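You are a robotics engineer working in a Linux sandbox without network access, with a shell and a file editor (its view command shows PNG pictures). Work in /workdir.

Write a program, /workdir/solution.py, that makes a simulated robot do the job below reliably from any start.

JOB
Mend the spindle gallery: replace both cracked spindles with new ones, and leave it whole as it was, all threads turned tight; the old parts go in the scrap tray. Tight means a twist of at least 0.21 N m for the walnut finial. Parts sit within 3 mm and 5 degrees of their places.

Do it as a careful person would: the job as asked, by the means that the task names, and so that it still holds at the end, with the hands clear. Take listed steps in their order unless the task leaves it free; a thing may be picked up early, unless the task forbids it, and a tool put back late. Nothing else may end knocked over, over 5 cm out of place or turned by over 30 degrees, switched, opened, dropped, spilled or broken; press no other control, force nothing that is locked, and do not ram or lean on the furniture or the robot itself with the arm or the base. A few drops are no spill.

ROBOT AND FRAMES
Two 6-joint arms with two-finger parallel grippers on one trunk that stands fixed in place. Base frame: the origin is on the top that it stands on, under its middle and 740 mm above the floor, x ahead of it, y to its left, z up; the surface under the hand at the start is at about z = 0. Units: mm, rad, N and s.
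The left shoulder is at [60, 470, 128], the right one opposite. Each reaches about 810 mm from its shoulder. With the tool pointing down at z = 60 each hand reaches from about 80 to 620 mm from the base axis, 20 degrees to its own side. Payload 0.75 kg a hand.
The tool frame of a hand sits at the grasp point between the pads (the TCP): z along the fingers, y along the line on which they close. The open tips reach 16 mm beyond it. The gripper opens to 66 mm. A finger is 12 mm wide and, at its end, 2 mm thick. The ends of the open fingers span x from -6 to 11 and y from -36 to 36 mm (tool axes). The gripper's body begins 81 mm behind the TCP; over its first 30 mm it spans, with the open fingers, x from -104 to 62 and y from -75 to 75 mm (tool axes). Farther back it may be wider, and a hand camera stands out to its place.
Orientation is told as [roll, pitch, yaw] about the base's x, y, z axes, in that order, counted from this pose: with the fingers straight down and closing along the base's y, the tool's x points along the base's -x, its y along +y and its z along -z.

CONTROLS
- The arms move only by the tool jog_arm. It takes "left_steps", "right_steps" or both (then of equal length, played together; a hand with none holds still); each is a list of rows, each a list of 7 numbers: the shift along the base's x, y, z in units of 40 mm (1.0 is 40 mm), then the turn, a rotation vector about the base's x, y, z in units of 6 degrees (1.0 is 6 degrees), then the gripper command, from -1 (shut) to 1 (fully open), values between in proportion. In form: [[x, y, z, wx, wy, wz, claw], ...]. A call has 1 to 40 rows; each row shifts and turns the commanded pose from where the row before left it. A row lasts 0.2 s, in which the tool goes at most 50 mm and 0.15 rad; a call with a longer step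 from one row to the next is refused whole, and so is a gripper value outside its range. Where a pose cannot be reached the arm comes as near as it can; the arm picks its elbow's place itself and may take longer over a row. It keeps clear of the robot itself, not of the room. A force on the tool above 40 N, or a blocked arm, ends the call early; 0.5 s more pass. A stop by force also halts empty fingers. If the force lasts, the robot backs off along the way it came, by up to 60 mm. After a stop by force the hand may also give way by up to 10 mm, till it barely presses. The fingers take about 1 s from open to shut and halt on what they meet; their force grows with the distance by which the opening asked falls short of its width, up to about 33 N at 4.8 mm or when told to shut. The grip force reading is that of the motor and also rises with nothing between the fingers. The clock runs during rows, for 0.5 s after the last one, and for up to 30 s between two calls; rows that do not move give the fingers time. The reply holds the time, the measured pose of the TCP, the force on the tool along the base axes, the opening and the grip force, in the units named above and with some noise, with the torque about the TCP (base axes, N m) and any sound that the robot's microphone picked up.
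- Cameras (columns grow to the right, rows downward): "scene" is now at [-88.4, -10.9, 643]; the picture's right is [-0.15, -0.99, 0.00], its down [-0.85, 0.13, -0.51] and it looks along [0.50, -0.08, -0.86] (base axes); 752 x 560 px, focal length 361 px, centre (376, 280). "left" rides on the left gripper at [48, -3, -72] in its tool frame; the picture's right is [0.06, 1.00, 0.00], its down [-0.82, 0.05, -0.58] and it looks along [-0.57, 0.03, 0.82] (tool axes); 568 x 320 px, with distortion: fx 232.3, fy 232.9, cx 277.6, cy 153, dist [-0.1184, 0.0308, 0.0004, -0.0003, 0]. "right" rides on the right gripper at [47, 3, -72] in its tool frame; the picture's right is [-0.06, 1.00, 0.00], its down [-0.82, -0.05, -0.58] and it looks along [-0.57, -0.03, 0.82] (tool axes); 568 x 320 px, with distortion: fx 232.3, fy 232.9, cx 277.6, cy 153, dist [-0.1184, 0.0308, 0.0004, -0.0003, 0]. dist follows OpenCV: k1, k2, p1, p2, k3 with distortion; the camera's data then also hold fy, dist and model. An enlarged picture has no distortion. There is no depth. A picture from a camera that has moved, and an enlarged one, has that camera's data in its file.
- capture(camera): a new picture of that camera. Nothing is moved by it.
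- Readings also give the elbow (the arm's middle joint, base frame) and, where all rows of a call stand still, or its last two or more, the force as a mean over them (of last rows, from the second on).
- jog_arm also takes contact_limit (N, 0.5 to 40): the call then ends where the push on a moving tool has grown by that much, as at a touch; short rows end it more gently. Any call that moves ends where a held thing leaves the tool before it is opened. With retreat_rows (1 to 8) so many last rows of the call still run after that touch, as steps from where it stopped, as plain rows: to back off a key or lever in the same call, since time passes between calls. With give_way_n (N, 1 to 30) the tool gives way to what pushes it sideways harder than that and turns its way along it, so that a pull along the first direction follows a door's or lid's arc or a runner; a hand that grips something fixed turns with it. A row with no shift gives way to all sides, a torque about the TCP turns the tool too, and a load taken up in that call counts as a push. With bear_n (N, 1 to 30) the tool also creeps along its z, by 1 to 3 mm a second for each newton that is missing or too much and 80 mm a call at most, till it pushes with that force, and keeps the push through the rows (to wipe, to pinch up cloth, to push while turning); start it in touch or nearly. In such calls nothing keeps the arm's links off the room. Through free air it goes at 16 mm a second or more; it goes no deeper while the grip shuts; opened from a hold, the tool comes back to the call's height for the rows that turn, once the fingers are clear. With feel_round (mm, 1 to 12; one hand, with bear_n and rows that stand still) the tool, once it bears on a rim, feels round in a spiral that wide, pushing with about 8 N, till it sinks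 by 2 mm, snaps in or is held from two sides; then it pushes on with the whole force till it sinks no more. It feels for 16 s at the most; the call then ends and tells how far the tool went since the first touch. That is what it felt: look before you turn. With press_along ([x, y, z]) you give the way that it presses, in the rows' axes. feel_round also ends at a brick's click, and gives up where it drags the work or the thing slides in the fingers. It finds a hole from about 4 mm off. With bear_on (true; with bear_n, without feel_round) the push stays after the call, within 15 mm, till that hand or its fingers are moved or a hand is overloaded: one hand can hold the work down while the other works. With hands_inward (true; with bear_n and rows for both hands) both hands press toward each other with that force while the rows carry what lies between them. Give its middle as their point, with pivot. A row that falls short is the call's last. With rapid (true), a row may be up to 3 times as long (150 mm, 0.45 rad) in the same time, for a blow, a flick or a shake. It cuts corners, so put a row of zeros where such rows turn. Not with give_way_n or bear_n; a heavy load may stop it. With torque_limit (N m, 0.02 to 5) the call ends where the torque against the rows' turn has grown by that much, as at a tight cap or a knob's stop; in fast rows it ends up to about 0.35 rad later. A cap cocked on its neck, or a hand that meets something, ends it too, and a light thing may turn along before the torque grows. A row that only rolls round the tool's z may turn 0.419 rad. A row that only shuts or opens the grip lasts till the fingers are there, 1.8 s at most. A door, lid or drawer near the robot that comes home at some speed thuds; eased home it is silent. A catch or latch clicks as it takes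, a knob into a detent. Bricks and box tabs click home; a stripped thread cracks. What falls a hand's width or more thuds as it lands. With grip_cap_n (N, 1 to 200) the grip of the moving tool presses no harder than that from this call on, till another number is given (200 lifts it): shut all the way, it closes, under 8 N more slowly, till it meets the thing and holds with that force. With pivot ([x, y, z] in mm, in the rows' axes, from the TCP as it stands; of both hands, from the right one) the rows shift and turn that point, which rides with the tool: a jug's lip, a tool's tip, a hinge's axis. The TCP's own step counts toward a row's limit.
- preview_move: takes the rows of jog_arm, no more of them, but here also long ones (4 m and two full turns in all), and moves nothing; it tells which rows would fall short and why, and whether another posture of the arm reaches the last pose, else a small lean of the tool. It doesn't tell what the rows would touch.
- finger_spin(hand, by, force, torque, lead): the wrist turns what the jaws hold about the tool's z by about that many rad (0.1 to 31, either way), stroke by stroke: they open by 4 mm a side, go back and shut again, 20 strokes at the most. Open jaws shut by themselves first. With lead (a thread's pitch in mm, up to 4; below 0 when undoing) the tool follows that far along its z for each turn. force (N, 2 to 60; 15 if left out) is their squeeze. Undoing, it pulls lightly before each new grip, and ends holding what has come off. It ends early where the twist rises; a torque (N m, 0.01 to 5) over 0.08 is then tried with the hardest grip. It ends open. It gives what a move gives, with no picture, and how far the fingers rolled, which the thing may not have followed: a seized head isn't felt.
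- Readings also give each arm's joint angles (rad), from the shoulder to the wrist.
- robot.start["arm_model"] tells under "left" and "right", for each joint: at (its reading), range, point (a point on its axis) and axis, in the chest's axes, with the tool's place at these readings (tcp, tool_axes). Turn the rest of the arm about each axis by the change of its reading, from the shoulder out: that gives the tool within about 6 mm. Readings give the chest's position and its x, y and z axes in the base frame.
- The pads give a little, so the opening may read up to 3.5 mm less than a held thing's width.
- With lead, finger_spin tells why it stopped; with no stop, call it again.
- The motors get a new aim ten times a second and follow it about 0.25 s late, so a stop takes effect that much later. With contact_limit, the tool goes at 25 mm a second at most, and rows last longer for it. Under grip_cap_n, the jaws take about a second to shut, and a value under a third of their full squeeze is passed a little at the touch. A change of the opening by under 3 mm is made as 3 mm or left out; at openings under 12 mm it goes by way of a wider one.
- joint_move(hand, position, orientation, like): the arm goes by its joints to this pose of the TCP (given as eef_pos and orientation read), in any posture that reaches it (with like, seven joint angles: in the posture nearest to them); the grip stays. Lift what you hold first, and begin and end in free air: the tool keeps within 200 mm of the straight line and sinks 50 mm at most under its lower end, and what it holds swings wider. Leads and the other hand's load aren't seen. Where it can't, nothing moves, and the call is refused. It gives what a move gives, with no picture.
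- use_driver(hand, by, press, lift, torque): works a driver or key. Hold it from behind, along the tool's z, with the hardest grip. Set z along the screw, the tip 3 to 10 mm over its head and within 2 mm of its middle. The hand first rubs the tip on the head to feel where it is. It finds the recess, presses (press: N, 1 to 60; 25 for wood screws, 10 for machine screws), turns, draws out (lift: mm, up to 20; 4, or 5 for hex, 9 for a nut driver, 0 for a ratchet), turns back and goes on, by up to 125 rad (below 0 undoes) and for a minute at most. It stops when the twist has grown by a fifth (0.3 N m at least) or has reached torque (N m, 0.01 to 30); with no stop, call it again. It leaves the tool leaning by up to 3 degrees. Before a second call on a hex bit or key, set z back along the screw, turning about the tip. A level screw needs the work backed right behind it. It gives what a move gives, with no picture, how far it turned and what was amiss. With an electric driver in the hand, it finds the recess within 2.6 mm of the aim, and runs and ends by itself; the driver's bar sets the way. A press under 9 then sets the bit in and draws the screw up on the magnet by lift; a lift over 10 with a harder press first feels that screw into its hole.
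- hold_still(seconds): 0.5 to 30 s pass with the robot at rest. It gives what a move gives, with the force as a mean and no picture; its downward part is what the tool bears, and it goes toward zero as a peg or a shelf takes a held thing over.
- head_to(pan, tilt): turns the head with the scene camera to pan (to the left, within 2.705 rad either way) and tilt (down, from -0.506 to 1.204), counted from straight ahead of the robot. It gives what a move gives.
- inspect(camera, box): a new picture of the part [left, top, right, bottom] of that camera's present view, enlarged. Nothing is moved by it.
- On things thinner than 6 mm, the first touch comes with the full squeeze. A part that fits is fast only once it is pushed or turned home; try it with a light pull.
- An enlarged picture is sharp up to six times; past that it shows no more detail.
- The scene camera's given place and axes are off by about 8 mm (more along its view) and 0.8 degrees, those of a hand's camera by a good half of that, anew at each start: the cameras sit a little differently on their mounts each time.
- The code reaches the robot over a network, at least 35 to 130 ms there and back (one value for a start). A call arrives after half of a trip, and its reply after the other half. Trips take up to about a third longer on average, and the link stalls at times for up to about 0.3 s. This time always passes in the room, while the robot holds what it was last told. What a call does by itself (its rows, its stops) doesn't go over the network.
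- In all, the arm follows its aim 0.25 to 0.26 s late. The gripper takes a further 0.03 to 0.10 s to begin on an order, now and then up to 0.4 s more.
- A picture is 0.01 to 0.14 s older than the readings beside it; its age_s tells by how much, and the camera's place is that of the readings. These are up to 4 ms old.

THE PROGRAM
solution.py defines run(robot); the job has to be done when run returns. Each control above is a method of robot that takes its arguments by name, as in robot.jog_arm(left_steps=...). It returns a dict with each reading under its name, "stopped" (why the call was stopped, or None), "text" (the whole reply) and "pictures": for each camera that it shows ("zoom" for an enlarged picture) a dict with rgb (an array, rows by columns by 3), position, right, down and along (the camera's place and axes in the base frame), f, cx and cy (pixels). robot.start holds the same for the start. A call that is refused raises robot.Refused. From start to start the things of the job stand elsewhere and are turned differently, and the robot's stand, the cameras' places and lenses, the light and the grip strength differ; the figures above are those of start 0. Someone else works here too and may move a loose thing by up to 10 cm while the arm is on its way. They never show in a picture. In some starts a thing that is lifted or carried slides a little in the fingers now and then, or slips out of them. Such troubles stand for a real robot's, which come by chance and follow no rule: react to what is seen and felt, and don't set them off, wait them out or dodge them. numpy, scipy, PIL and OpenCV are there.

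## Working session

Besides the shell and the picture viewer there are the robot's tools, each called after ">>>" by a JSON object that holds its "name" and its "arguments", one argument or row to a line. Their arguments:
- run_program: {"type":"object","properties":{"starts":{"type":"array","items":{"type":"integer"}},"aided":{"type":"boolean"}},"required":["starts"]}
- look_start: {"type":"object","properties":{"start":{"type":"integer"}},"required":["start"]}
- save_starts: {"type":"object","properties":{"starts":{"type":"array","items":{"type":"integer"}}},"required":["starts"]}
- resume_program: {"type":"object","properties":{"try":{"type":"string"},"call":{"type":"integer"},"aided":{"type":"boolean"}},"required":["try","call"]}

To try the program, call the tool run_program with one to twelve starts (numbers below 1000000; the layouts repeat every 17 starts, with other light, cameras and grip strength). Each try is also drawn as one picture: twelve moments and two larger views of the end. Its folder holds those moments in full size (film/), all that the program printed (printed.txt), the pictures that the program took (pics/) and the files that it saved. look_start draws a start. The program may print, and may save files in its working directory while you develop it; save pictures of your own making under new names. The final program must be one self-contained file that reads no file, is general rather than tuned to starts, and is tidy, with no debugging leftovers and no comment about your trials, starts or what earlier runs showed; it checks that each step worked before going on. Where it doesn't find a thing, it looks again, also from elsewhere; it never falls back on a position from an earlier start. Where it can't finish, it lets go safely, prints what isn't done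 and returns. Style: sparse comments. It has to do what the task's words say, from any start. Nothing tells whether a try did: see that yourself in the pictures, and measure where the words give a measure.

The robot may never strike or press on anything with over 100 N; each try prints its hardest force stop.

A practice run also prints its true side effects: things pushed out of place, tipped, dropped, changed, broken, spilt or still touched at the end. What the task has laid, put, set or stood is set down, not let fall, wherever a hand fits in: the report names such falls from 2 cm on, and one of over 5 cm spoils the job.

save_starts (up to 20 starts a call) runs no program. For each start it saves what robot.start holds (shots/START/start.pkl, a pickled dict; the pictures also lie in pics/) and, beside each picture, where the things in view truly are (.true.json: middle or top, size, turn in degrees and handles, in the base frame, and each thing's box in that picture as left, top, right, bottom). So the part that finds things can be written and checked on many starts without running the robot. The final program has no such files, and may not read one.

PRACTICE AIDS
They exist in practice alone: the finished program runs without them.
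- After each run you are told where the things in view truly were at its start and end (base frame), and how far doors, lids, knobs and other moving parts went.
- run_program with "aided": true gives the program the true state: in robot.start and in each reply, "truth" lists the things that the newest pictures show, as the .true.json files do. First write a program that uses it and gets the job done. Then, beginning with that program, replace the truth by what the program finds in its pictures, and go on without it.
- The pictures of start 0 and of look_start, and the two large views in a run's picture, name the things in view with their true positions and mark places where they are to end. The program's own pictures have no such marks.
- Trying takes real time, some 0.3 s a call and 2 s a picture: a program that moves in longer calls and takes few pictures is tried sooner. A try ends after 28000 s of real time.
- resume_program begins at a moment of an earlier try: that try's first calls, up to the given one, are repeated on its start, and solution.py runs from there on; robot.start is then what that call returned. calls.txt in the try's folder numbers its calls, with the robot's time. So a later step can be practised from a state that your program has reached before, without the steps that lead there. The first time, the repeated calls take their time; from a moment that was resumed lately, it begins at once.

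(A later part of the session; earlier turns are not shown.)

>>> {"name": "run_program", "arguments": {
  "starts": [6018,6019,6020,6021,6022,6023,6024,6025,6026]
}}

```text
start 6018: the program ran to its end; ended at 954 s after 457 calls; force stops 0; side effects: none; picture: runs/090_start6018/film.png
truly, at the start (base frame, mm): oak rail base middle [258.0, -34.0, 77.0], turned -51.0 degrees; oak spindle middle [178.0, 64.0, 78.0], turned -51.0 degrees; oak spindle middle [205.0, 232.0, 70.0], turned -90.0 degrees; oak spindle middle [231.0, -1.0, 78.0], turned -51.0 degrees; oak spindle middle [205.0, 182.0, 70.0], turned -90.0 degrees; oak spindle middle [311.0, -99.0, 78.0], turned -51.0 degrees; oak spindle middle [337.0, -131.0, 78.0], turned -51.0 degrees; oak handrail middle [258.0, -34.0, 135.0], turned -51.0 degrees; walnut finial middle [258.0, -34.0, 161.0], turned -51.0 degrees; cracked spindle middle [205.0, 31.0, 78.0], turned -51.0 degrees; cracked spindle middle [284.0, -66.0, 78.0], turned -51.0 degrees; scrap tray top [319.0, -339.0, 4.0], turned -102.0 degrees; spindle holder middle [274.0, 207.0, 11.0], turned -90.0 degrees; scrap tray middle [319.0, -339.0, 15.0], turned -102.0 degrees; leaflet middle [571.0, 58.0, 133.0], turned -106.0 degrees
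truly, at the end (base frame, mm): oak rail base middle [251.0, -42.0, 77.0], turned -47.0 degrees; oak spindle middle [166.0, 51.0, 78.0], turned -47.0 degrees; oak spindle middle [279.0, -73.0, 78.0], turned -78.0 degrees; oak spindle middle [222.0, -11.0, 78.0], turned -47.0 degrees; oak spindle middle [194.0, 20.0, 78.0], turned -94.0 degrees; oak spindle middle [307.0, -104.0, 78.0], turned -47.0 degrees; oak spindle middle [336.0, -135.0, 78.0], turned -47.0 degrees; oak handrail middle [251.0, -42.0, 135.0], turned -47.0 degrees; walnut finial middle [251.0, -42.0, 161.0], turned -20.0 degrees; cracked spindle middle [325.0, -313.0, 13.0], turned -102.0 degrees; cracked spindle middle [317.0, -355.0, 13.0], turned 78.0 degrees; scrap tray top [319.0, -339.0, 4.0], turned -102.0 degrees; scrap tray middle [319.0, -339.0, 15.0], turned -102.0 degrees; walnut brace middle [333.0, 575.0, 18.0], turned -90.0 degrees; walnut brace middle [295.0, 575.0, 18.0], turned -90.0 degrees; walnut brace middle [371.0, 575.0, 18.0], turned -90.0 degrees

start 6019: the program ran to its end; ended at 1009 s after 467 calls; force stops 0; side effects: none; picture: runs/090_start6019/film.png
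truly, at the start (base frame, mm): oak rail base middle [323.0, -38.0, 77.0], turned -128.0 degrees; oak spindle middle [401.0, 62.0, 78.0], turned -128.0 degrees; oak spindle middle [280.0, 292.0, 70.0], turned -99.0 degrees; oak spindle middle [349.0, -5.0, 78.0], turned -128.0 degrees; oak spindle middle [272.0, 243.0, 70.0], turned -99.0 degrees; oak spindle middle [271.0, -104.0, 78.0], turned -128.0 degrees; oak spindle middle [245.0, -137.0, 78.0], turned -128.0 degrees; oak handrail middle [323.0, -38.0, 135.0], turned -128.0 degrees; walnut finial middle [323.0, -38.0, 161.0], turned -128.0 degrees; cracked spindle middle [375.0, 29.0, 78.0], turned -128.0 degrees; cracked spindle middle [297.0, -71.0, 78.0], turned -128.0 degrees; scrap tray top [300.0, -309.0, 4.0], turned -120.0 degrees; scrap tray middle [300.0, -309.0, 15.0], turned -120.0 degrees; spindle holder middle [344.0, 256.0, 11.0], turned -99.0 degrees; leaflet middle [621.0, -6.0, 133.0], turned -88.0 degrees
truly, at the end (base frame, mm): oak rail base middle [316.0, -52.0, 77.0], turned -131.0 degrees; oak spindle middle [398.0, 43.0, 78.0], turned -131.0 degrees; oak spindle middle [371.0, 11.0, 78.0], turned -148.0 degrees; oak spindle middle [343.0, -21.0, 78.0], turned -131.0 degrees; oak spindle middle [289.0, -84.0, 78.0], turned -163.0 degrees; oak spindle middle [261.0, -116.0, 78.0], turned -131.0 degrees; oak spindle middle [234.0, -148.0, 78.0], turned -131.0 degrees; oak handrail middle [316.0, -52.0, 135.0], turned -131.0 degrees; walnut finial middle [316.0, -52.0, 161.0], turned 148.0 degrees; cracked spindle middle [290.0, -329.0, 13.0], turned 60.0 degrees; cracked spindle middle [307.0, -298.0, 13.0], turned -120.0 degrees; scrap tray top [300.0, -309.0, 4.0], turned -120.0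 degrees; scrap tray middle [300.0, -309.0, 15.0], turned -120.0 degrees; walnut brace middle [333.0, 575.0, 18.0], turned -90.0 degrees; walnut brace middle [295.0, 575.0, 18.0], turned -90.0 degrees; walnut brace middle [371.0, 575.0, 18.0], turned -90.0 degrees
TROUBLE 314 take_rail Trouble('the handrail is not where it was')

start 6020: the program ran to its end; ended at 966 s after 450 calls; force stops 0; side effects: none; picture: runs/090_start6020/film.png
truly, at the start (base frame, mm): oak rail base middle [260.0, 6.0, 77.0], turned -104.0 degrees; oak spindle middle [291.0, 128.0, 78.0], turned -104.0 degrees; oak spindle middle [188.0, 293.0, 70.0], turned -64.0 degrees; oak spindle middle [270.0, 46.0, 78.0], turned -104.0 degrees; oak spindle middle [209.0, 248.0, 70.0], turned -64.0 degrees; oak spindle middle [240.0, -76.0, 78.0], turned -104.0 degrees; oak spindle middle [230.0, -117.0, 78.0], turned -104.0 degrees; oak handrail middle [260.0, 6.0, 135.0], turned -104.0 degrees; walnut finial middle [260.0, 6.0, 161.0], turned -104.0 degrees; cracked spindle middle [280.0, 87.0, 78.0], turned -104.0 degrees; cracked spindle middle [250.0, -35.0, 78.0], turned -104.0 degrees; scrap tray top [202.0, -301.0, 4.0], turned -97.0 degrees; leaflet middle [538.0, -33.0, 133.0], turned -81.0 degrees; spindle holder middle [261.0, 300.0, 11.0], turned -64.0 degrees; scrap tray middle [202.0, -301.0, 15.0], turned -97.0 degrees
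truly, at the end (base frame, mm): oak rail base middle [257.0, 25.0, 77.0], turned -109.0 degrees; oak spindle middle [298.0, 144.0, 78.0], turned -109.0 degrees; oak spindle middle [244.0, -15.0, 78.0], turned -85.0 degrees; oak spindle middle [271.0, 65.0, 78.0], turned -109.0 degrees; oak spindle middle [284.0, 104.0, 78.0], turned -74.0 degrees; oak spindle middle [230.0, -54.0, 78.0], turned -109.0 degrees; oak spindle middle [216.0, -94.0, 78.0], turned -108.0 degrees; oak handrail middle [257.0, 25.0, 135.0], turned -109.0 degrees; walnut finial middle [257.0, 25.0, 161.0], turned 31.0 degrees; cracked spindle middle [206.0, -269.0, 13.0], turned 83.0 degrees; cracked spindle middle [200.0, -314.0, 13.0], turned 83.0 degrees; scrap tray top [202.0, -301.0, 4.0], turned -97.0 degrees; walnut brace middle [333.0, 575.0, 18.0], turned -90.0 degrees; walnut brace middle [295.0, 575.0, 18.0], turned -90.0 degrees; spindle holder middle [261.0, 300.0, 11.0], turned -64.0 degrees; walnut brace middle [371.0, 575.0, 18.0], turned -90.0 degrees

start 6021: the program ran to its end; ended at 1052 s after 514 calls; force stops 0; side effects: none; picture: runs/090_start6021/film.png
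truly, at the start (base frame, mm): oak rail base middle [284.0, 63.0, 77.0], turned -62.0 degrees; oak spindle middle [226.0, 174.0, 78.0], turned -62.0 degrees; oak spindle middle [134.0, 346.0, 70.0], turned -82.0 degrees; oak spindle middle [265.0, 100.0, 78.0], turned -62.0 degrees; oak spindle middle [140.0, 296.0, 70.0], turned -82.0 degrees; oak spindle middle [323.0, -12.0, 78.0], turned -62.0 degrees; oak spindle middle [343.0, -49.0, 78.0], turned -62.0 degrees; oak handrail middle [284.0, 63.0, 135.0], turned -62.0 degrees; walnut finial middle [284.0, 63.0, 161.0], turned -62.0 degrees; cracked spindle middle [245.0, 137.0, 78.0], turned -62.0 degrees; cracked spindle middle [304.0, 26.0, 78.0], turned -62.0 degrees; scrap tray top [228.0, -263.0, 4.0], turned -112.0 degrees; spindle holder middle [206.0, 330.0, 11.0], turned -82.0 degrees; scrap tray middle [228.0, -263.0, 15.0], turned -112.0 degrees; leaflet middle [525.0, -5.0, 133.0], turned -88.0 degrees
truly, at the end (base frame, mm): oak rail base middle [277.0, 70.0, 77.0], turned -64.0 degrees; oak spindle middle [222.0, 183.0, 78.0], turned -64.0 degrees; oak spindle middle [241.0, 145.0, 78.0], turned 35.0 degrees; oak spindle middle [259.0, 108.0, 78.0], turned -64.0 degrees; oak spindle middle [296.0, 32.0, 78.0], turned -80.0 degrees; oak spindle middle [314.0, -6.0, 78.0], turned -64.0 degrees; oak spindle middle [333.0, -43.0, 78.0], turned -64.0 degrees; oak handrail middle [277.0, 70.0, 135.0], turned -64.0 degrees; walnut finial middle [277.0, 70.0, 161.0], turned 85.0 degrees; cracked spindle middle [221.0, -282.0, 13.0], turned -112.0 degrees; cracked spindle middle [236.0, -245.0, 13.0], turned -112.0 degrees; scrap tray top [226.0, -267.0, 4.0], turned -112.0 degrees; spindle holder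 middle [205.0, 330.0, 11.0], turned -83.0 degrees; walnut brace middle [271.0, 625.0, 18.0], turned -90.0 degrees; scrap tray middle [226.0, -267.0, 15.0], turned -112.0 degrees; walnut brace middle [233.0, 625.0, 18.0], turned -90.0 degrees

start 6022: the program ran to its end; ended at 988 s after 460 calls; force stops 0; side effects: none; picture: runs/090_start6022/film.png
truly, at the start (base frame, mm): oak rail base middle [196.0, 45.0, 77.0], turned -78.0 degrees; oak spindle middle [170.0, 168.0, 78.0], turned -78.0 degrees; oak spindle middle [141.0, 349.0, 70.0], turned -82.0 degrees; oak spindle middle [187.0, 86.0, 78.0], turned -78.0 degrees; oak spindle middle [147.0, 299.0, 70.0], turned -82.0 degrees; oak spindle middle [214.0, -37.0, 78.0], turned -78.0 degrees; oak spindle middle [223.0, -78.0, 78.0], turned -78.0 degrees; oak handrail middle [196.0, 45.0, 135.0], turned -78.0 degrees; walnut finial middle [196.0, 45.0, 161.0], turned -78.0 degrees; cracked spindle middle [178.0, 127.0, 78.0], turned -78.0 degrees; cracked spindle middle [205.0, 4.0, 78.0], turned -78.0 degrees; scrap tray top [157.0, -280.0, 4.0], turned -128.0 degrees; spindle holder middle [212.0, 333.0, 11.0], turned -82.0 degrees; walnut brace middle [321.0, 575.0, 18.0], turned -90.0 degrees; walnut brace middle [283.0, 575.0, 18.0], turned -90.0 degrees; walnut brace middle [245.0, 575.0, 18.0], turned -90.0 degrees
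truly, at the end (base frame, mm): oak rail base middle [190.0, 56.0, 77.0], turned -82.0 degrees; oak spindle middle [172.0, 181.0, 78.0], turned -82.0 degrees; oak spindle middle [195.0, 14.0, 78.0], turned 11.0 degrees; oak spindle middle [184.0, 97.0, 78.0], turned -82.0 degrees; oak spindle middle [178.0, 139.0, 78.0], turned -88.0 degrees; oak spindle middle [201.0, -27.0, 78.0], turned -82.0 degrees; oak spindle middle [207.0, -69.0, 78.0], turned -82.0 degrees; oak handrail middle [190.0, 56.0, 135.0], turned -82.0 degrees; walnut finial middle [190.0, 56.0, 161.0], turned 23.0 degrees; cracked spindle middle [144.0, -293.0, 13.0], turned -128.0 degrees; cracked spindle middle [171.0, -260.0, 13.0], turned -128.0 degrees; scrap tray top [154.0, -283.0, 4.0], turned -128.0 degrees; walnut brace middle [321.0, 575.0, 18.0], turned -90.0 degrees; walnut brace middle [283.0, 575.0, 18.0], turned -90.0 degrees; walnut brace middle [245.0, 575.0, 18.0], turned -90.0 degrees; spindle holder middle [212.0, 335.0, 11.0], turned -83.0 degrees

start 6023: the program ran to its end; ended at 981 s after 472 calls; force stops 0; side effects: none; picture: runs/090_start6023/film.png
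truly, at the start (base frame, mm): oak rail base middle [353.0, 62.0, 77.0], turned -54.0 degrees; oak spindle middle [278.0, 164.0, 78.0], turned -54.0 degrees; oak spindle middle [276.0, 348.0, 70.0], turned -94.0 degrees; oak spindle middle [328.0, 96.0, 78.0], turned -54.0 degrees; oak spindle middle [273.0, 298.0, 70.0], turned -94.0 degrees; oak spindle middle [403.0, -5.0, 78.0], turned -54.0 degrees; oak spindle middle [428.0, -39.0, 78.0], turned -54.0 degrees; oak handrail middle [353.0, 62.0, 135.0], turned -54.0 degrees; walnut finial middle [353.0, 62.0, 161.0], turned -54.0 degrees; cracked spindle middle [303.0, 130.0, 78.0], turned -54.0 degrees; cracked spindle middle [378.0, 28.0, 78.0], turned -54.0 degrees; scrap tray top [218.0, -298.0, 4.0], turned -106.0 degrees; spindle holder middle [343.0, 318.0, 11.0], turned -94.0 degrees; scrap tray middle [218.0, -298.0, 15.0], turned -106.0 degrees; leaflet middle [614.0, 58.0, 133.0], turned -89.0 degrees; walnut brace middle [333.0, 575.0, 18.0], turned -90.0 degrees
truly, at the end (base frame, mm): oak rail base middle [349.0, 70.0, 77.0], turned -55.0 degrees; oak spindle middle [276.0, 172.0, 78.0], turned -55.0 degrees; oak spindle middle [373.0, 35.0, 78.0], turned -161.0 degrees; oak spindle middle [324.0, 104.0, 78.0], turned -55.0 degrees; oak spindle middle [300.0, 138.0, 78.0], turned -161.0 degrees; oak spindle middle [397.0, 1.0, 78.0], turned -55.0 degrees; oak spindle middle [422.0, -33.0, 78.0], turned -55.0 degrees; oak handrail middle [349.0, 70.0, 135.0], turned -55.0 degrees; walnut finial middle [349.0, 70.0, 161.0], turned 130.0 degrees; cracked spindle middle [221.0, -283.0, 13.0], turned -106.0 degrees; cracked spindle middle [211.0, -315.0, 13.0], turned -106.0 degrees; scrap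 tray top [218.0, -298.0, 4.0], turned -106.0 degrees; spindle holder middle [343.0, 318.0, 11.0], turned -94.0 degrees; walnut brace middle [333.0, 575.0, 18.0], turned -90.0 degrees; walnut brace middle [295.0, 575.0, 18.0], turned -90.0 degrees; walnut brace middle [371.0, 575.0, 18.0], turned -90.0 degrees

start 6024: the program ran to its end; ended at 1003 s after 477 calls; force stops 0; side effects: none; picture: runs/090_start6024/film.png
truly, at the start (base frame, mm): oak rail base middle [241.0, -19.0, 77.0], turned -57.0 degrees; oak spindle middle [172.0, 87.0, 78.0], turned -57.0 degrees; oak spindle middle [164.0, 265.0, 70.0], turned -67.0 degrees; oak spindle middle [218.0, 16.0, 78.0], turned -57.0 degrees; oak spindle middle [184.0, 219.0, 70.0], turned -67.0 degrees; oak spindle middle [287.0, -89.0, 78.0], turned -57.0 degrees; oak spindle middle [311.0, -124.0, 78.0], turned -57.0 degrees; oak handrail middle [241.0, -19.0, 135.0], turned -57.0 degrees; walnut finial middle [241.0, -19.0, 161.0], turned -57.0 degrees; cracked spindle middle [195.0, 51.0, 78.0], turned -57.0 degrees; cracked spindle middle [264.0, -54.0, 78.0], turned -57.0 degrees; scrap tray top [215.0, -306.0, 4.0], turned -79.0 degrees; spindle holder middle [237.0, 270.0, 11.0], turned -67.0 degrees; leaflet middle [575.0, 121.0, 133.0], turned -102.0 degrees; scrap tray middle [215.0, -306.0, 15.0], turned -79.0 degrees
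truly, at the end (base frame, mm): oak rail base middle [240.0, -23.0, 77.0], turned -57.0 degrees; oak spindle middle [171.0, 82.0, 78.0], turned -57.0 degrees; oak spindle middle [263.0, -58.0, 78.0], turned -57.0 degrees; oak spindle middle [217.0, 12.0, 78.0], turned -57.0 degrees; oak spindle middle [194.0, 47.0, 78.0], turned -83.0 degrees; oak spindle middle [286.0, -93.0, 78.0], turned -57.0 degrees; oak spindle middle [309.0, -129.0, 78.0], turned -57.0 degrees; oak handrail middle [240.0, -23.0, 135.0], turned -57.0 degrees; walnut finial middle [240.0, -23.0, 161.0], turned -89.0 degrees; cracked spindle middle [222.0, -338.0, 13.0], turned -79.0 degrees; cracked spindle middle [212.0, -290.0, 13.0], turned -79.0 degrees; scrap tray top [215.0, -306.0, 4.0], turned -79.0 degrees; walnut brace middle [333.0, 575.0, 18.0], turned -90.0 degrees; walnut brace middle [295.0, 575.0, 18.0], turned -90.0 degrees; walnut brace middle [371.0, 575.0, 18.0], turned -90.0 degrees; walnut brace middle [257.0, 575.0, 18.0], turned -90.0 degrees
TROUBLE 300 take_rail Trouble('the handrail is not where it was')

start 6025: the program ran to its end; ended at 1080 s after 509 calls; force stops 0; side effects: none; picture: runs/090_start6025/film.png
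truly, at the start (base frame, mm): oak rail base middle [375.0, 41.0, 77.0], turned -120.0 degrees; oak spindle middle [437.0, 151.0, 78.0], turned -120.0 degrees; oak spindle middle [197.0, 309.0, 70.0], turned -54.0 degrees; oak spindle middle [396.0, 78.0, 78.0], turned -120.0 degrees; oak spindle middle [227.0, 269.0, 70.0], turned -54.0 degrees; oak spindle middle [333.0, -32.0, 78.0], turned -120.0 degrees; oak spindle middle [313.0, -68.0, 78.0], turned -120.0 degrees; oak handrail middle [375.0, 41.0, 135.0], turned -120.0 degrees; walnut finial middle [375.0, 41.0, 161.0], turned -120.0 degrees; cracked spindle middle [416.0, 114.0, 78.0], turned -120.0 degrees; cracked spindle middle [354.0, 5.0, 78.0], turned -120.0 degrees; scrap tray top [291.0, -245.0, 4.0], turned 53.0 degrees; spindle holder middle [268.0, 330.0, 11.0], turned -54.0 degrees; scrap tray middle [291.0, -245.0, 15.0], turned 53.0 degrees; leaflet middle [617.0, 8.0, 133.0], turned -87.0 degrees
truly, at the end (base frame, mm): oak rail base middle [366.0, 45.0, 77.0], turned -121.0 degrees; oak spindle middle [431.0, 152.0, 78.0], turned -121.0 degrees; oak spindle middle [409.0, 116.0, 78.0], turned -82.0 degrees; oak spindle middle [387.0, 80.0, 78.0], turned -121.0 degrees; oak spindle middle [344.0, 8.0, 78.0], turned -94.0 degrees; oak spindle middle [323.0, -27.0, 78.0], turned -121.0 degrees; oak spindle middle [301.0, -63.0, 78.0], turned -121.0 degrees; oak handrail middle [366.0, 45.0, 135.0], turned -121.0 degrees; walnut finial middle [366.0, 45.0, 161.0], turned 137.0 degrees; cracked spindle middle [299.0, -234.0, 13.0], turned -127.0 degrees; cracked spindle middle [280.0, -257.0, 13.0], turned -125.0 degrees; scrap tray top [295.0, -240.0, 4.0], turned 52.0 degrees; spindle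 holder middle [267.0, 331.0, 11.0], turned -55.0 degrees; walnut brace middle [333.0, 575.0, 18.0], turned -90.0 degrees; walnut brace middle [295.0, 575.0, 18.0], turned -90.0 degrees; walnut brace middle [371.0, 575.0, 18.0], turned -90.0 degrees

start 6026: the program ran to its end; ended at 1088 s after 509 calls; force stops 0; side effects: none; picture: runs/090_start6026/film.png
truly, at the start (base frame, mm): oak rail base middle [305.0, 18.0, 77.0], turned -107.0 degrees; oak spindle middle [343.0, 138.0, 78.0], turned -107.0 degrees; oak spindle middle [337.0, 361.0, 70.0], turned -122.0 degrees; oak spindle middle [318.0, 58.0, 78.0], turned -107.0 degrees; oak spindle middle [311.0, 318.0, 70.0], turned -122.0 degrees; oak spindle middle [280.0, -62.0, 78.0], turned -107.0 degrees; oak spindle middle [268.0, -102.0, 78.0], turned -107.0 degrees; oak handrail middle [305.0, 18.0, 135.0], turned -107.0 degrees; walnut finial middle [305.0, 18.0, 161.0], turned -107.0 degrees; cracked spindle middle [330.0, 98.0, 78.0], turned -107.0 degrees; cracked spindle middle [293.0, -22.0, 78.0], turned -107.0 degrees; scrap tray top [317.0, -309.0, 4.0], turned -116.0 degrees; spindle holder middle [382.0, 303.0, 11.0], turned -122.0 degrees; scrap tray middle [317.0, -309.0, 15.0], turned -116.0 degrees; leaflet middle [626.0, -54.0, 133.0], turned -89.0 degrees
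truly, at the end (base frame, mm): oak rail base middle [301.0, 28.0, 77.0], turned -110.0 degrees; oak spindle middle [343.0, 147.0, 78.0], turned -110.0 degrees; oak spindle middle [287.0, -12.0, 78.0], turned -177.0 degrees; oak spindle middle [315.0, 67.0, 78.0], turned -110.0 degrees; oak spindle middle [329.0, 107.0, 78.0], turned -157.0 degrees; oak spindle middle [273.0, -51.0, 78.0], turned -110.0 degrees; oak spindle middle [258.0, -91.0, 78.0], turned -109.0 degrees; oak handrail middle [301.0, 28.0, 135.0], turned -110.0 degrees; walnut finial middle [301.0, 28.0, 161.0], turned -177.0 degrees; cracked spindle middle [331.0, -280.0, 13.0], turned 65.0 degrees; cracked spindle middle [314.0, -319.0, 13.0], turned 65.0 degrees; scrap tray top [319.0, -307.0, 4.0], turned -116.0 degrees; walnut brace middle [333.0, 575.0, 18.0], turned -90.0 degrees; walnut brace middle [295.0, 575.0, 18.0], turned -90.0 degrees; scrap tray middle [319.0, -307.0, 15.0], turned -116.0 degrees; walnut brace middle [371.0, 575.0, 18.0], turned -90.0 degrees
```

```bash
cd /workdir; for d in runs/090_start*; do echo == $d; grep -h "   pull\|   turned\|located\|LOST\|carried" $d/log.txt | cut -c1-120; grep -h "   twist" $d/log.txt | sed -n '1p;$p' | tr '\n' ' '; grep -c "   twist" $d/log.txt; done; ls runs/090_start6018 | grep -v "^fit\|^look\|^ck"
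```

```text
== runs/090_start6018
   pull True 12.6 [250.61 -40.25   0.18] 0.0
   turned True 0 [ 0.83 -1.79  5.83] 2.84
   twist 0.01 [0.15 0.21 0.22] 31.6    twist 0.20 [-0.25 -0.1   0.42] 31.6 6
== runs/090_start6019
   pull True 14.2 [320.14 -45.24  -0.06] 0.0
   located handrail [ 450.6  -399.51   -0.  ] [ 544.79 -377.63    0.16] -130 -132
   turned True 0 [-0.07 -0.58  5.52] 2.84
   twist 0.01 [-0.31  0.25  0.2 ] 31.5    twist 0.24 [-0.31  0.2   0.41] 31.5 7
== runs/090_start6020
   pull True 12.1 [261.17  16.77  -0.16] 0.1
   turned True 0 [-0.64  0.97  4.97] 2.84
   twist 0.03 [ 0.15 -0.06  0.22] 31.5    twist 0.25 [-0.13 -0.21  0.44] 31.5 7
== runs/090_start6021
   pull True 16.9 [285.63  63.64  -0.04] 0.1
   turned True 0 [-1.14  1.71  5.35] 2.85
   twist 0.02 [-0.23 -0.13  0.22] 31.9    twist 0.33 [-0.08  0.15  0.38] 31.4 9
== runs/090_start6022
   pull True 14.1 [192.07  49.5   -0.06] 0.1
   turned True 0 [-0.64  0.44  5.7 ] 2.84
   twist 0.02 [-0.27  0.02  0.22] 31.5    twist 0.17 [-0.1  -0.05  0.39] 31.5 5
== runs/090_start6023
   pull True 13.8 [352.57  68.29  -0.19] 0.0
   turned True 0 [-0.53  0.17  5.34] 2.85
   twist 0.02 [-0.21 -0.23  0.23] 31.5    twist 0.21 [-0.22 -0.28  0.42] 31.5 6
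== runs/090_start6024
   pull True 12.7 [242.62 -21.37   0.13] 0.0
   located handrail [ 420.38 -350.29   -0.  ] [ 434.25 -412.52   -0.94] 81 80
   turned True 0 [ 0.57 -2.08  4.97] 2.85
   twist 0.02 [-0.33  0.11  0.18] 31.7    twist 0.52 [0.13 0.01 0.4 ] 31.9 14
== runs/090_start6025
   carried [-15.  20.   0.] [357.66  54.71  -0.  ] 59.61569838220345
   pull True 14.7 [354.53  58.86  -0.28] 0.0
   turned True 0 [-0.9   0.24  5.52] 2.85
   carried [ 12.37 -24.34  -0.  ] [363.29  39.17   0.  ] 58.510791424720935
   twist 0.02 [0.01 0.01 0.22] 31.9    twist 1.17 [0.3  0.2  0.38] 31.0 30
== runs/090_start6026
   pull True 18.9 [297.8   18.53  -0.35] 0.0
   turned True 0 [-0.79  0.61  4.83] 2.84
   twist 0.01 [0.19 0.12 0.25] 31.7    twist 0.19 [ 0.02 -0.06  0.41] 31.7 6
calls.txt
film
film.png
log.txt
pics
printed.txt
solution.py
```

```bash
cd /workdir; grep -h "   twist\|   stroke\|STEP" runs/090_start6025/log.txt | tail -48 | cut -c1-120;  grep -h "   twist\|   stroke\|STEP" runs/090_start6024/log.txt | tail -22 | cut -c1-120
```

```text
STEP take_spare 224
STEP insert 240
STEP take_spare 274
STEP insert 283
STEP take_rail 307
STEP seat_rail 316
STEP pick_up 351
STEP start_thread 360
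STEP screw_down 381
   stroke 5.18 [354.93  59.55   0.  ] 60.5 [-0.28 -0.22  0.06] 2.84
   stroke 4.05 [354.3  60.1   0. ] 59.5 [-0.21  0.05  0.05] 2.84
   stroke 2.92 [353.31  61.18   0.  ] 59.2 [-0.26 -0.14  0.04] 2.84
   stroke 1.78 [352.52  61.79   0.  ] 58.9 [0.37 0.11 0.07] 2.85
   stroke 1.04 [352.    62.18   0.  ] 58.8 [-0.26  0.    0.07] 0.84
   stroke 0.31 [351.79  62.37   0.  ] 58.7 [ 0.05 -0.22  0.05] 0.84
   stroke -0.07 [351.13  63.29   0.  ] 58.3 [ 0.03  0.16 -0.17] -0.90
   twist 0.02 [0.01 0.01 0.22] 31.9
   twist 0.05 [0.12 0.04 0.2 ] 31.9
   twist 0.10 [0.09 0.   0.26] 31.9
   twist 0.13 [-0.15 -0.09  0.29] 31.9
   twist 0.17 [0.13 0.1  0.37] 31.9
   twist 0.21 [0.12 0.17 0.33] 31.9
   twist 0.25 [0.14 0.18 0.24] 31.9
   twist 0.29 [0.13 0.18 0.27] 31.9
   twist 0.33 [0.17 0.14 0.23] 31.9
   twist 0.37 [0.13 0.13 0.28] 31.7
   twist 0.41 [0.16 0.16 0.23] 31.7
   twist 0.46 [0.11 0.09 0.21] 31.5
   twist 0.49 [-0.07 -0.03  0.26] 31.5
   twist 0.53 [0.16 0.08 0.29] 31.5
   twist 0.57 [0.19 0.3  0.35] 31.5
   twist 0.61 [-0.03  0.01  0.35] 31.5
   twist 0.65 [ 0.03 -0.05  0.37] 31.5
   twist 0.69 [-0.17 -0.1   0.36] 31.5
   twist 0.73 [ 0.   -0.1   0.34] 31.7
   twist 0.76 [0.18 0.28 0.33] 31.7
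   twist 0.81 [0.08 0.25 0.3 ] 31.9
   twist 0.84 [0.01 0.14 0.36] 31.9
   twist 0.88 [0.05 0.16 0.34] 31.9
   twist 0.93 [0.2  0.03 0.29] 31.9
   twist 0.97 [-0.24  0.    0.25] 31.9
   twist 1.02 [-0.24 -0.06  0.13] 31.5
   twist 1.06 [0.15 0.15 0.12] 31.4
   twist 1.10 [0.28 0.2  0.07] 31.2
   twist 1.14 [0.25 0.17 0.22] 31.0
   twist 1.17 [0.3  0.2  0.38] 31.0
STEP put_back 490
STEP check_result 507
   stroke 5.03 [244.44 -20.81  -0.  ] -55.6 [-0.19  0.12  0.07] 2.84
   stroke 3.88 [244.21 -21.07  -0.  ] -55.7 [-0.08  0.27  0.03] 2.84
   stroke 2.74 [243.94 -21.61  -0.  ] -55.7 [-0.19 -0.13  0.02] 2.84
   stroke 1.60 [243.87 -21.79  -0.  ] -55.7 [ 0.09 -0.27  0.03] 2.84
   stroke 0.86 [243.74 -22.19  -0.  ] -55.8 [0.18 0.12 0.06] 0.85
   stroke 0.11 [243.75 -22.21  -0.  ] -55.7 [ 0.6  -0.12  0.06] 0.85
   stroke -0.34 [243.79 -22.62  -0.  ] -55.7 [-0.29  0.3  -0.16] -0.63
   twist 0.02 [-0.33  0.11  0.18] 31.7
   twist 0.06 [-0.31  0.09  0.21] 31.7
   twist 0.10 [-0.33  0.11  0.21] 31.5
   twist 0.13 [-0.27  0.15  0.22] 31.5
   twist 0.17 [-0.21  0.14  0.29] 31.5
   twist 0.21 [-0.24  0.07  0.27] 31.5
   twist 0.25 [-0.22  0.11  0.29] 31.5
   twist 0.29 [ 0.02 -0.19  0.31] 31.5
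   twist 0.33 [-0.31  0.08  0.35] 31.5
   twist 0.36 [-0.27  0.08  0.34] 31.5
   twist 0.41 [-0.23  0.13  0.35] 31.7
   twist 0.44 [-0.23  0.2   0.35] 31.7
   twist 0.49 [ 0.15 -0.03  0.33] 31.9
   twist 0.52 [0.13 0.01 0.4 ] 31.9
STEP check_result 474
```

```bash
cd /workdir; for d in runs/06[6-9]_start* runs/07[025]_start*; do [ -f $d/log.txt ] && grep -c "   twist" $d/log.txt; done | sort -n | uniq -c | tr '\n' ';'; echo; for d in runs/06[6-9]_start* runs/07[025]_start*; do n=$(grep -c "   twist" $d/log.txt); [ "$n" -gt 11 ] && echo $d $(grep "   twist" $d/log.txt | tr -d '[]' | awk '{printf "%s ", $5}'); done; grep -h "torque_limit" runs/090_start*/log.txt | grep -o " g[0-9]* " | sort | uniq -c
```

```text
      3 0;      1 5;      8 6;      8 7;      7 8;      4 9;      2 10;      1 11;      4 12;      5 13;      2 14;      5 15;      4 16;      3 17;      2 19;
runs/066_start4027 0.22 0.21 0.25 0.29 0.34 0.34 0.32 0.34 0.24 0.25 0.18 0.17 0.09 0.12 0.18 0.32 0.38
runs/066_start4029 0.24 0.2 0.13 0.13 0.13 0.06 0.21 0.22 0.3 0.33 0.34 0.4
runs/066_start4030 0.2 0.22 0.23 0.3 0.35 0.35 0.32 0.27 0.26 0.22 0.17 0.17 0.23 0.31 0.41
runs/066_start4035 0.18 0.22 0.17 0.24 0.33 0.36 0.32 0.29 0.26 0.24 0.23 0.22 0.23 -0.06 0.12 0.22 0.35 0.37 0.38
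runs/066_start4040 0.18 0.23 0.2 0.32 0.29 0.37 0.36 0.28 0.24 0.2 0.1 0.15 0.19 0.24 0.32 0.32 0.43
runs/067_start4031 0.28 0.26 0.31 0.3 0.34 0.29 0.24 0.24 0.2 0.07 0.18 0.15 0.3 0.35 0.44
runs/067_start4036 0.17 0.24 0.24 0.24 0.28 0.25 0.33 0.2 0.25 0.13 0.31 0.32 0.39
runs/067_start4037 0.1 0.11 0.21 0.2 0.2 0.2 0.27 0.27 0.32 0.33 0.36 0.45
runs/067_start4044 0.16 0.22 0.21 0.24 0.25 0.2 0.15 0.09 0.08 0.17 0.28 0.3 0.35 0.37 0.4
runs/068_start4047 0.21 0.22 0.27 0.28 0.33 0.35 0.3 0.26 0.16 0.19 0.11 0.06 0.28 0.37 0.42
runs/068_start4049 0.23 0.26 0.27 0.32 0.34 0.36 0.36 0.35 0.29 0.26 0.25 0.02 0.09 0.24 0.33 0.4
runs/069_start4042 0.21 0.21 0.23 0.29 0.36 0.34 0.35 0.37 0.26 0.26 0.2 0.23 0.16 0.17 0.31 0.38
runs/070_start5004 0.18 0.21 0.26 0.27 0.28 0.29 0.33 0.32 0.28 0.24 0.07 0.04 0.07 0.14 0.25 0.37 0.43
runs/070_start5005 0.23 0.23 0.22 0.22 0.19 0.17 0.2 0.22 0.29 0.31 0.33 0.37 0.41
runs/070_start5007 0.21 0.2 0.25 0.24 0.27 0.25 0.28 0.22 0.2 0.15 0.17 0.23 0.24 0.31 0.36 0.38
runs/070_start5009 0.16 0.2 0.24 0.26 0.28 0.24 0.18 0.22 0.09 0.05 0.2 0.28 0.34 0.37 0.38
runs/070_start5010 0.19 0.17 0.22 0.21 0.21 0.24 0.32 0.2 0.24 0.2 0.32 0.45
runs/072_start5011 0.21 0.28 0.24 0.31 0.25 0.21 0.18 0.14 0.04 0.1 0.23 0.31 0.31 0.38
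runs/072_start5013 0.19 0.21 0.04 0.12 0.03 0.12 0.24 0.23 0.25 0.27 0.32 0.32 0.38
runs/072_start5015 0.18 0.22 0.22 0.21 0.25 0.27 0.23 0.25 0.28 0.2 0.35 0.37 0.4
runs/072_start5016 0.28 0.28 0.3 0.27 0.37 0.33 0.28 0.25 0.25 0.28 0.15 0.05 0.13 0.22 0.37 0.43
runs/072_start5017 0.27 0.25 0.26 0.28 0.24 0.27 0.27 0.23 0.26 0.25 0.32 0.3 0.41
runs/072_start5019 0.15 0.15 0.19 0.17 0.24 0.25 0.26 0.34 0.31 0.37 0.32 0.43
runs/072_start5021 0.2 0.22 0.29 0.27 0.31 0.33 0.33 0.34 0.36 0.27 0.3 0.33 0.2 0.2 0.2 -0.01 0.15 0.28 0.38
runs/075_start6010 0.2 0.23 0.26 0.29 0.35 0.32 0.28 0.11 0.11 0.05 0.11 0.22 0.36 0.38
     16  g30 
     15  g32 
    106  g33 
      8  g34 
```

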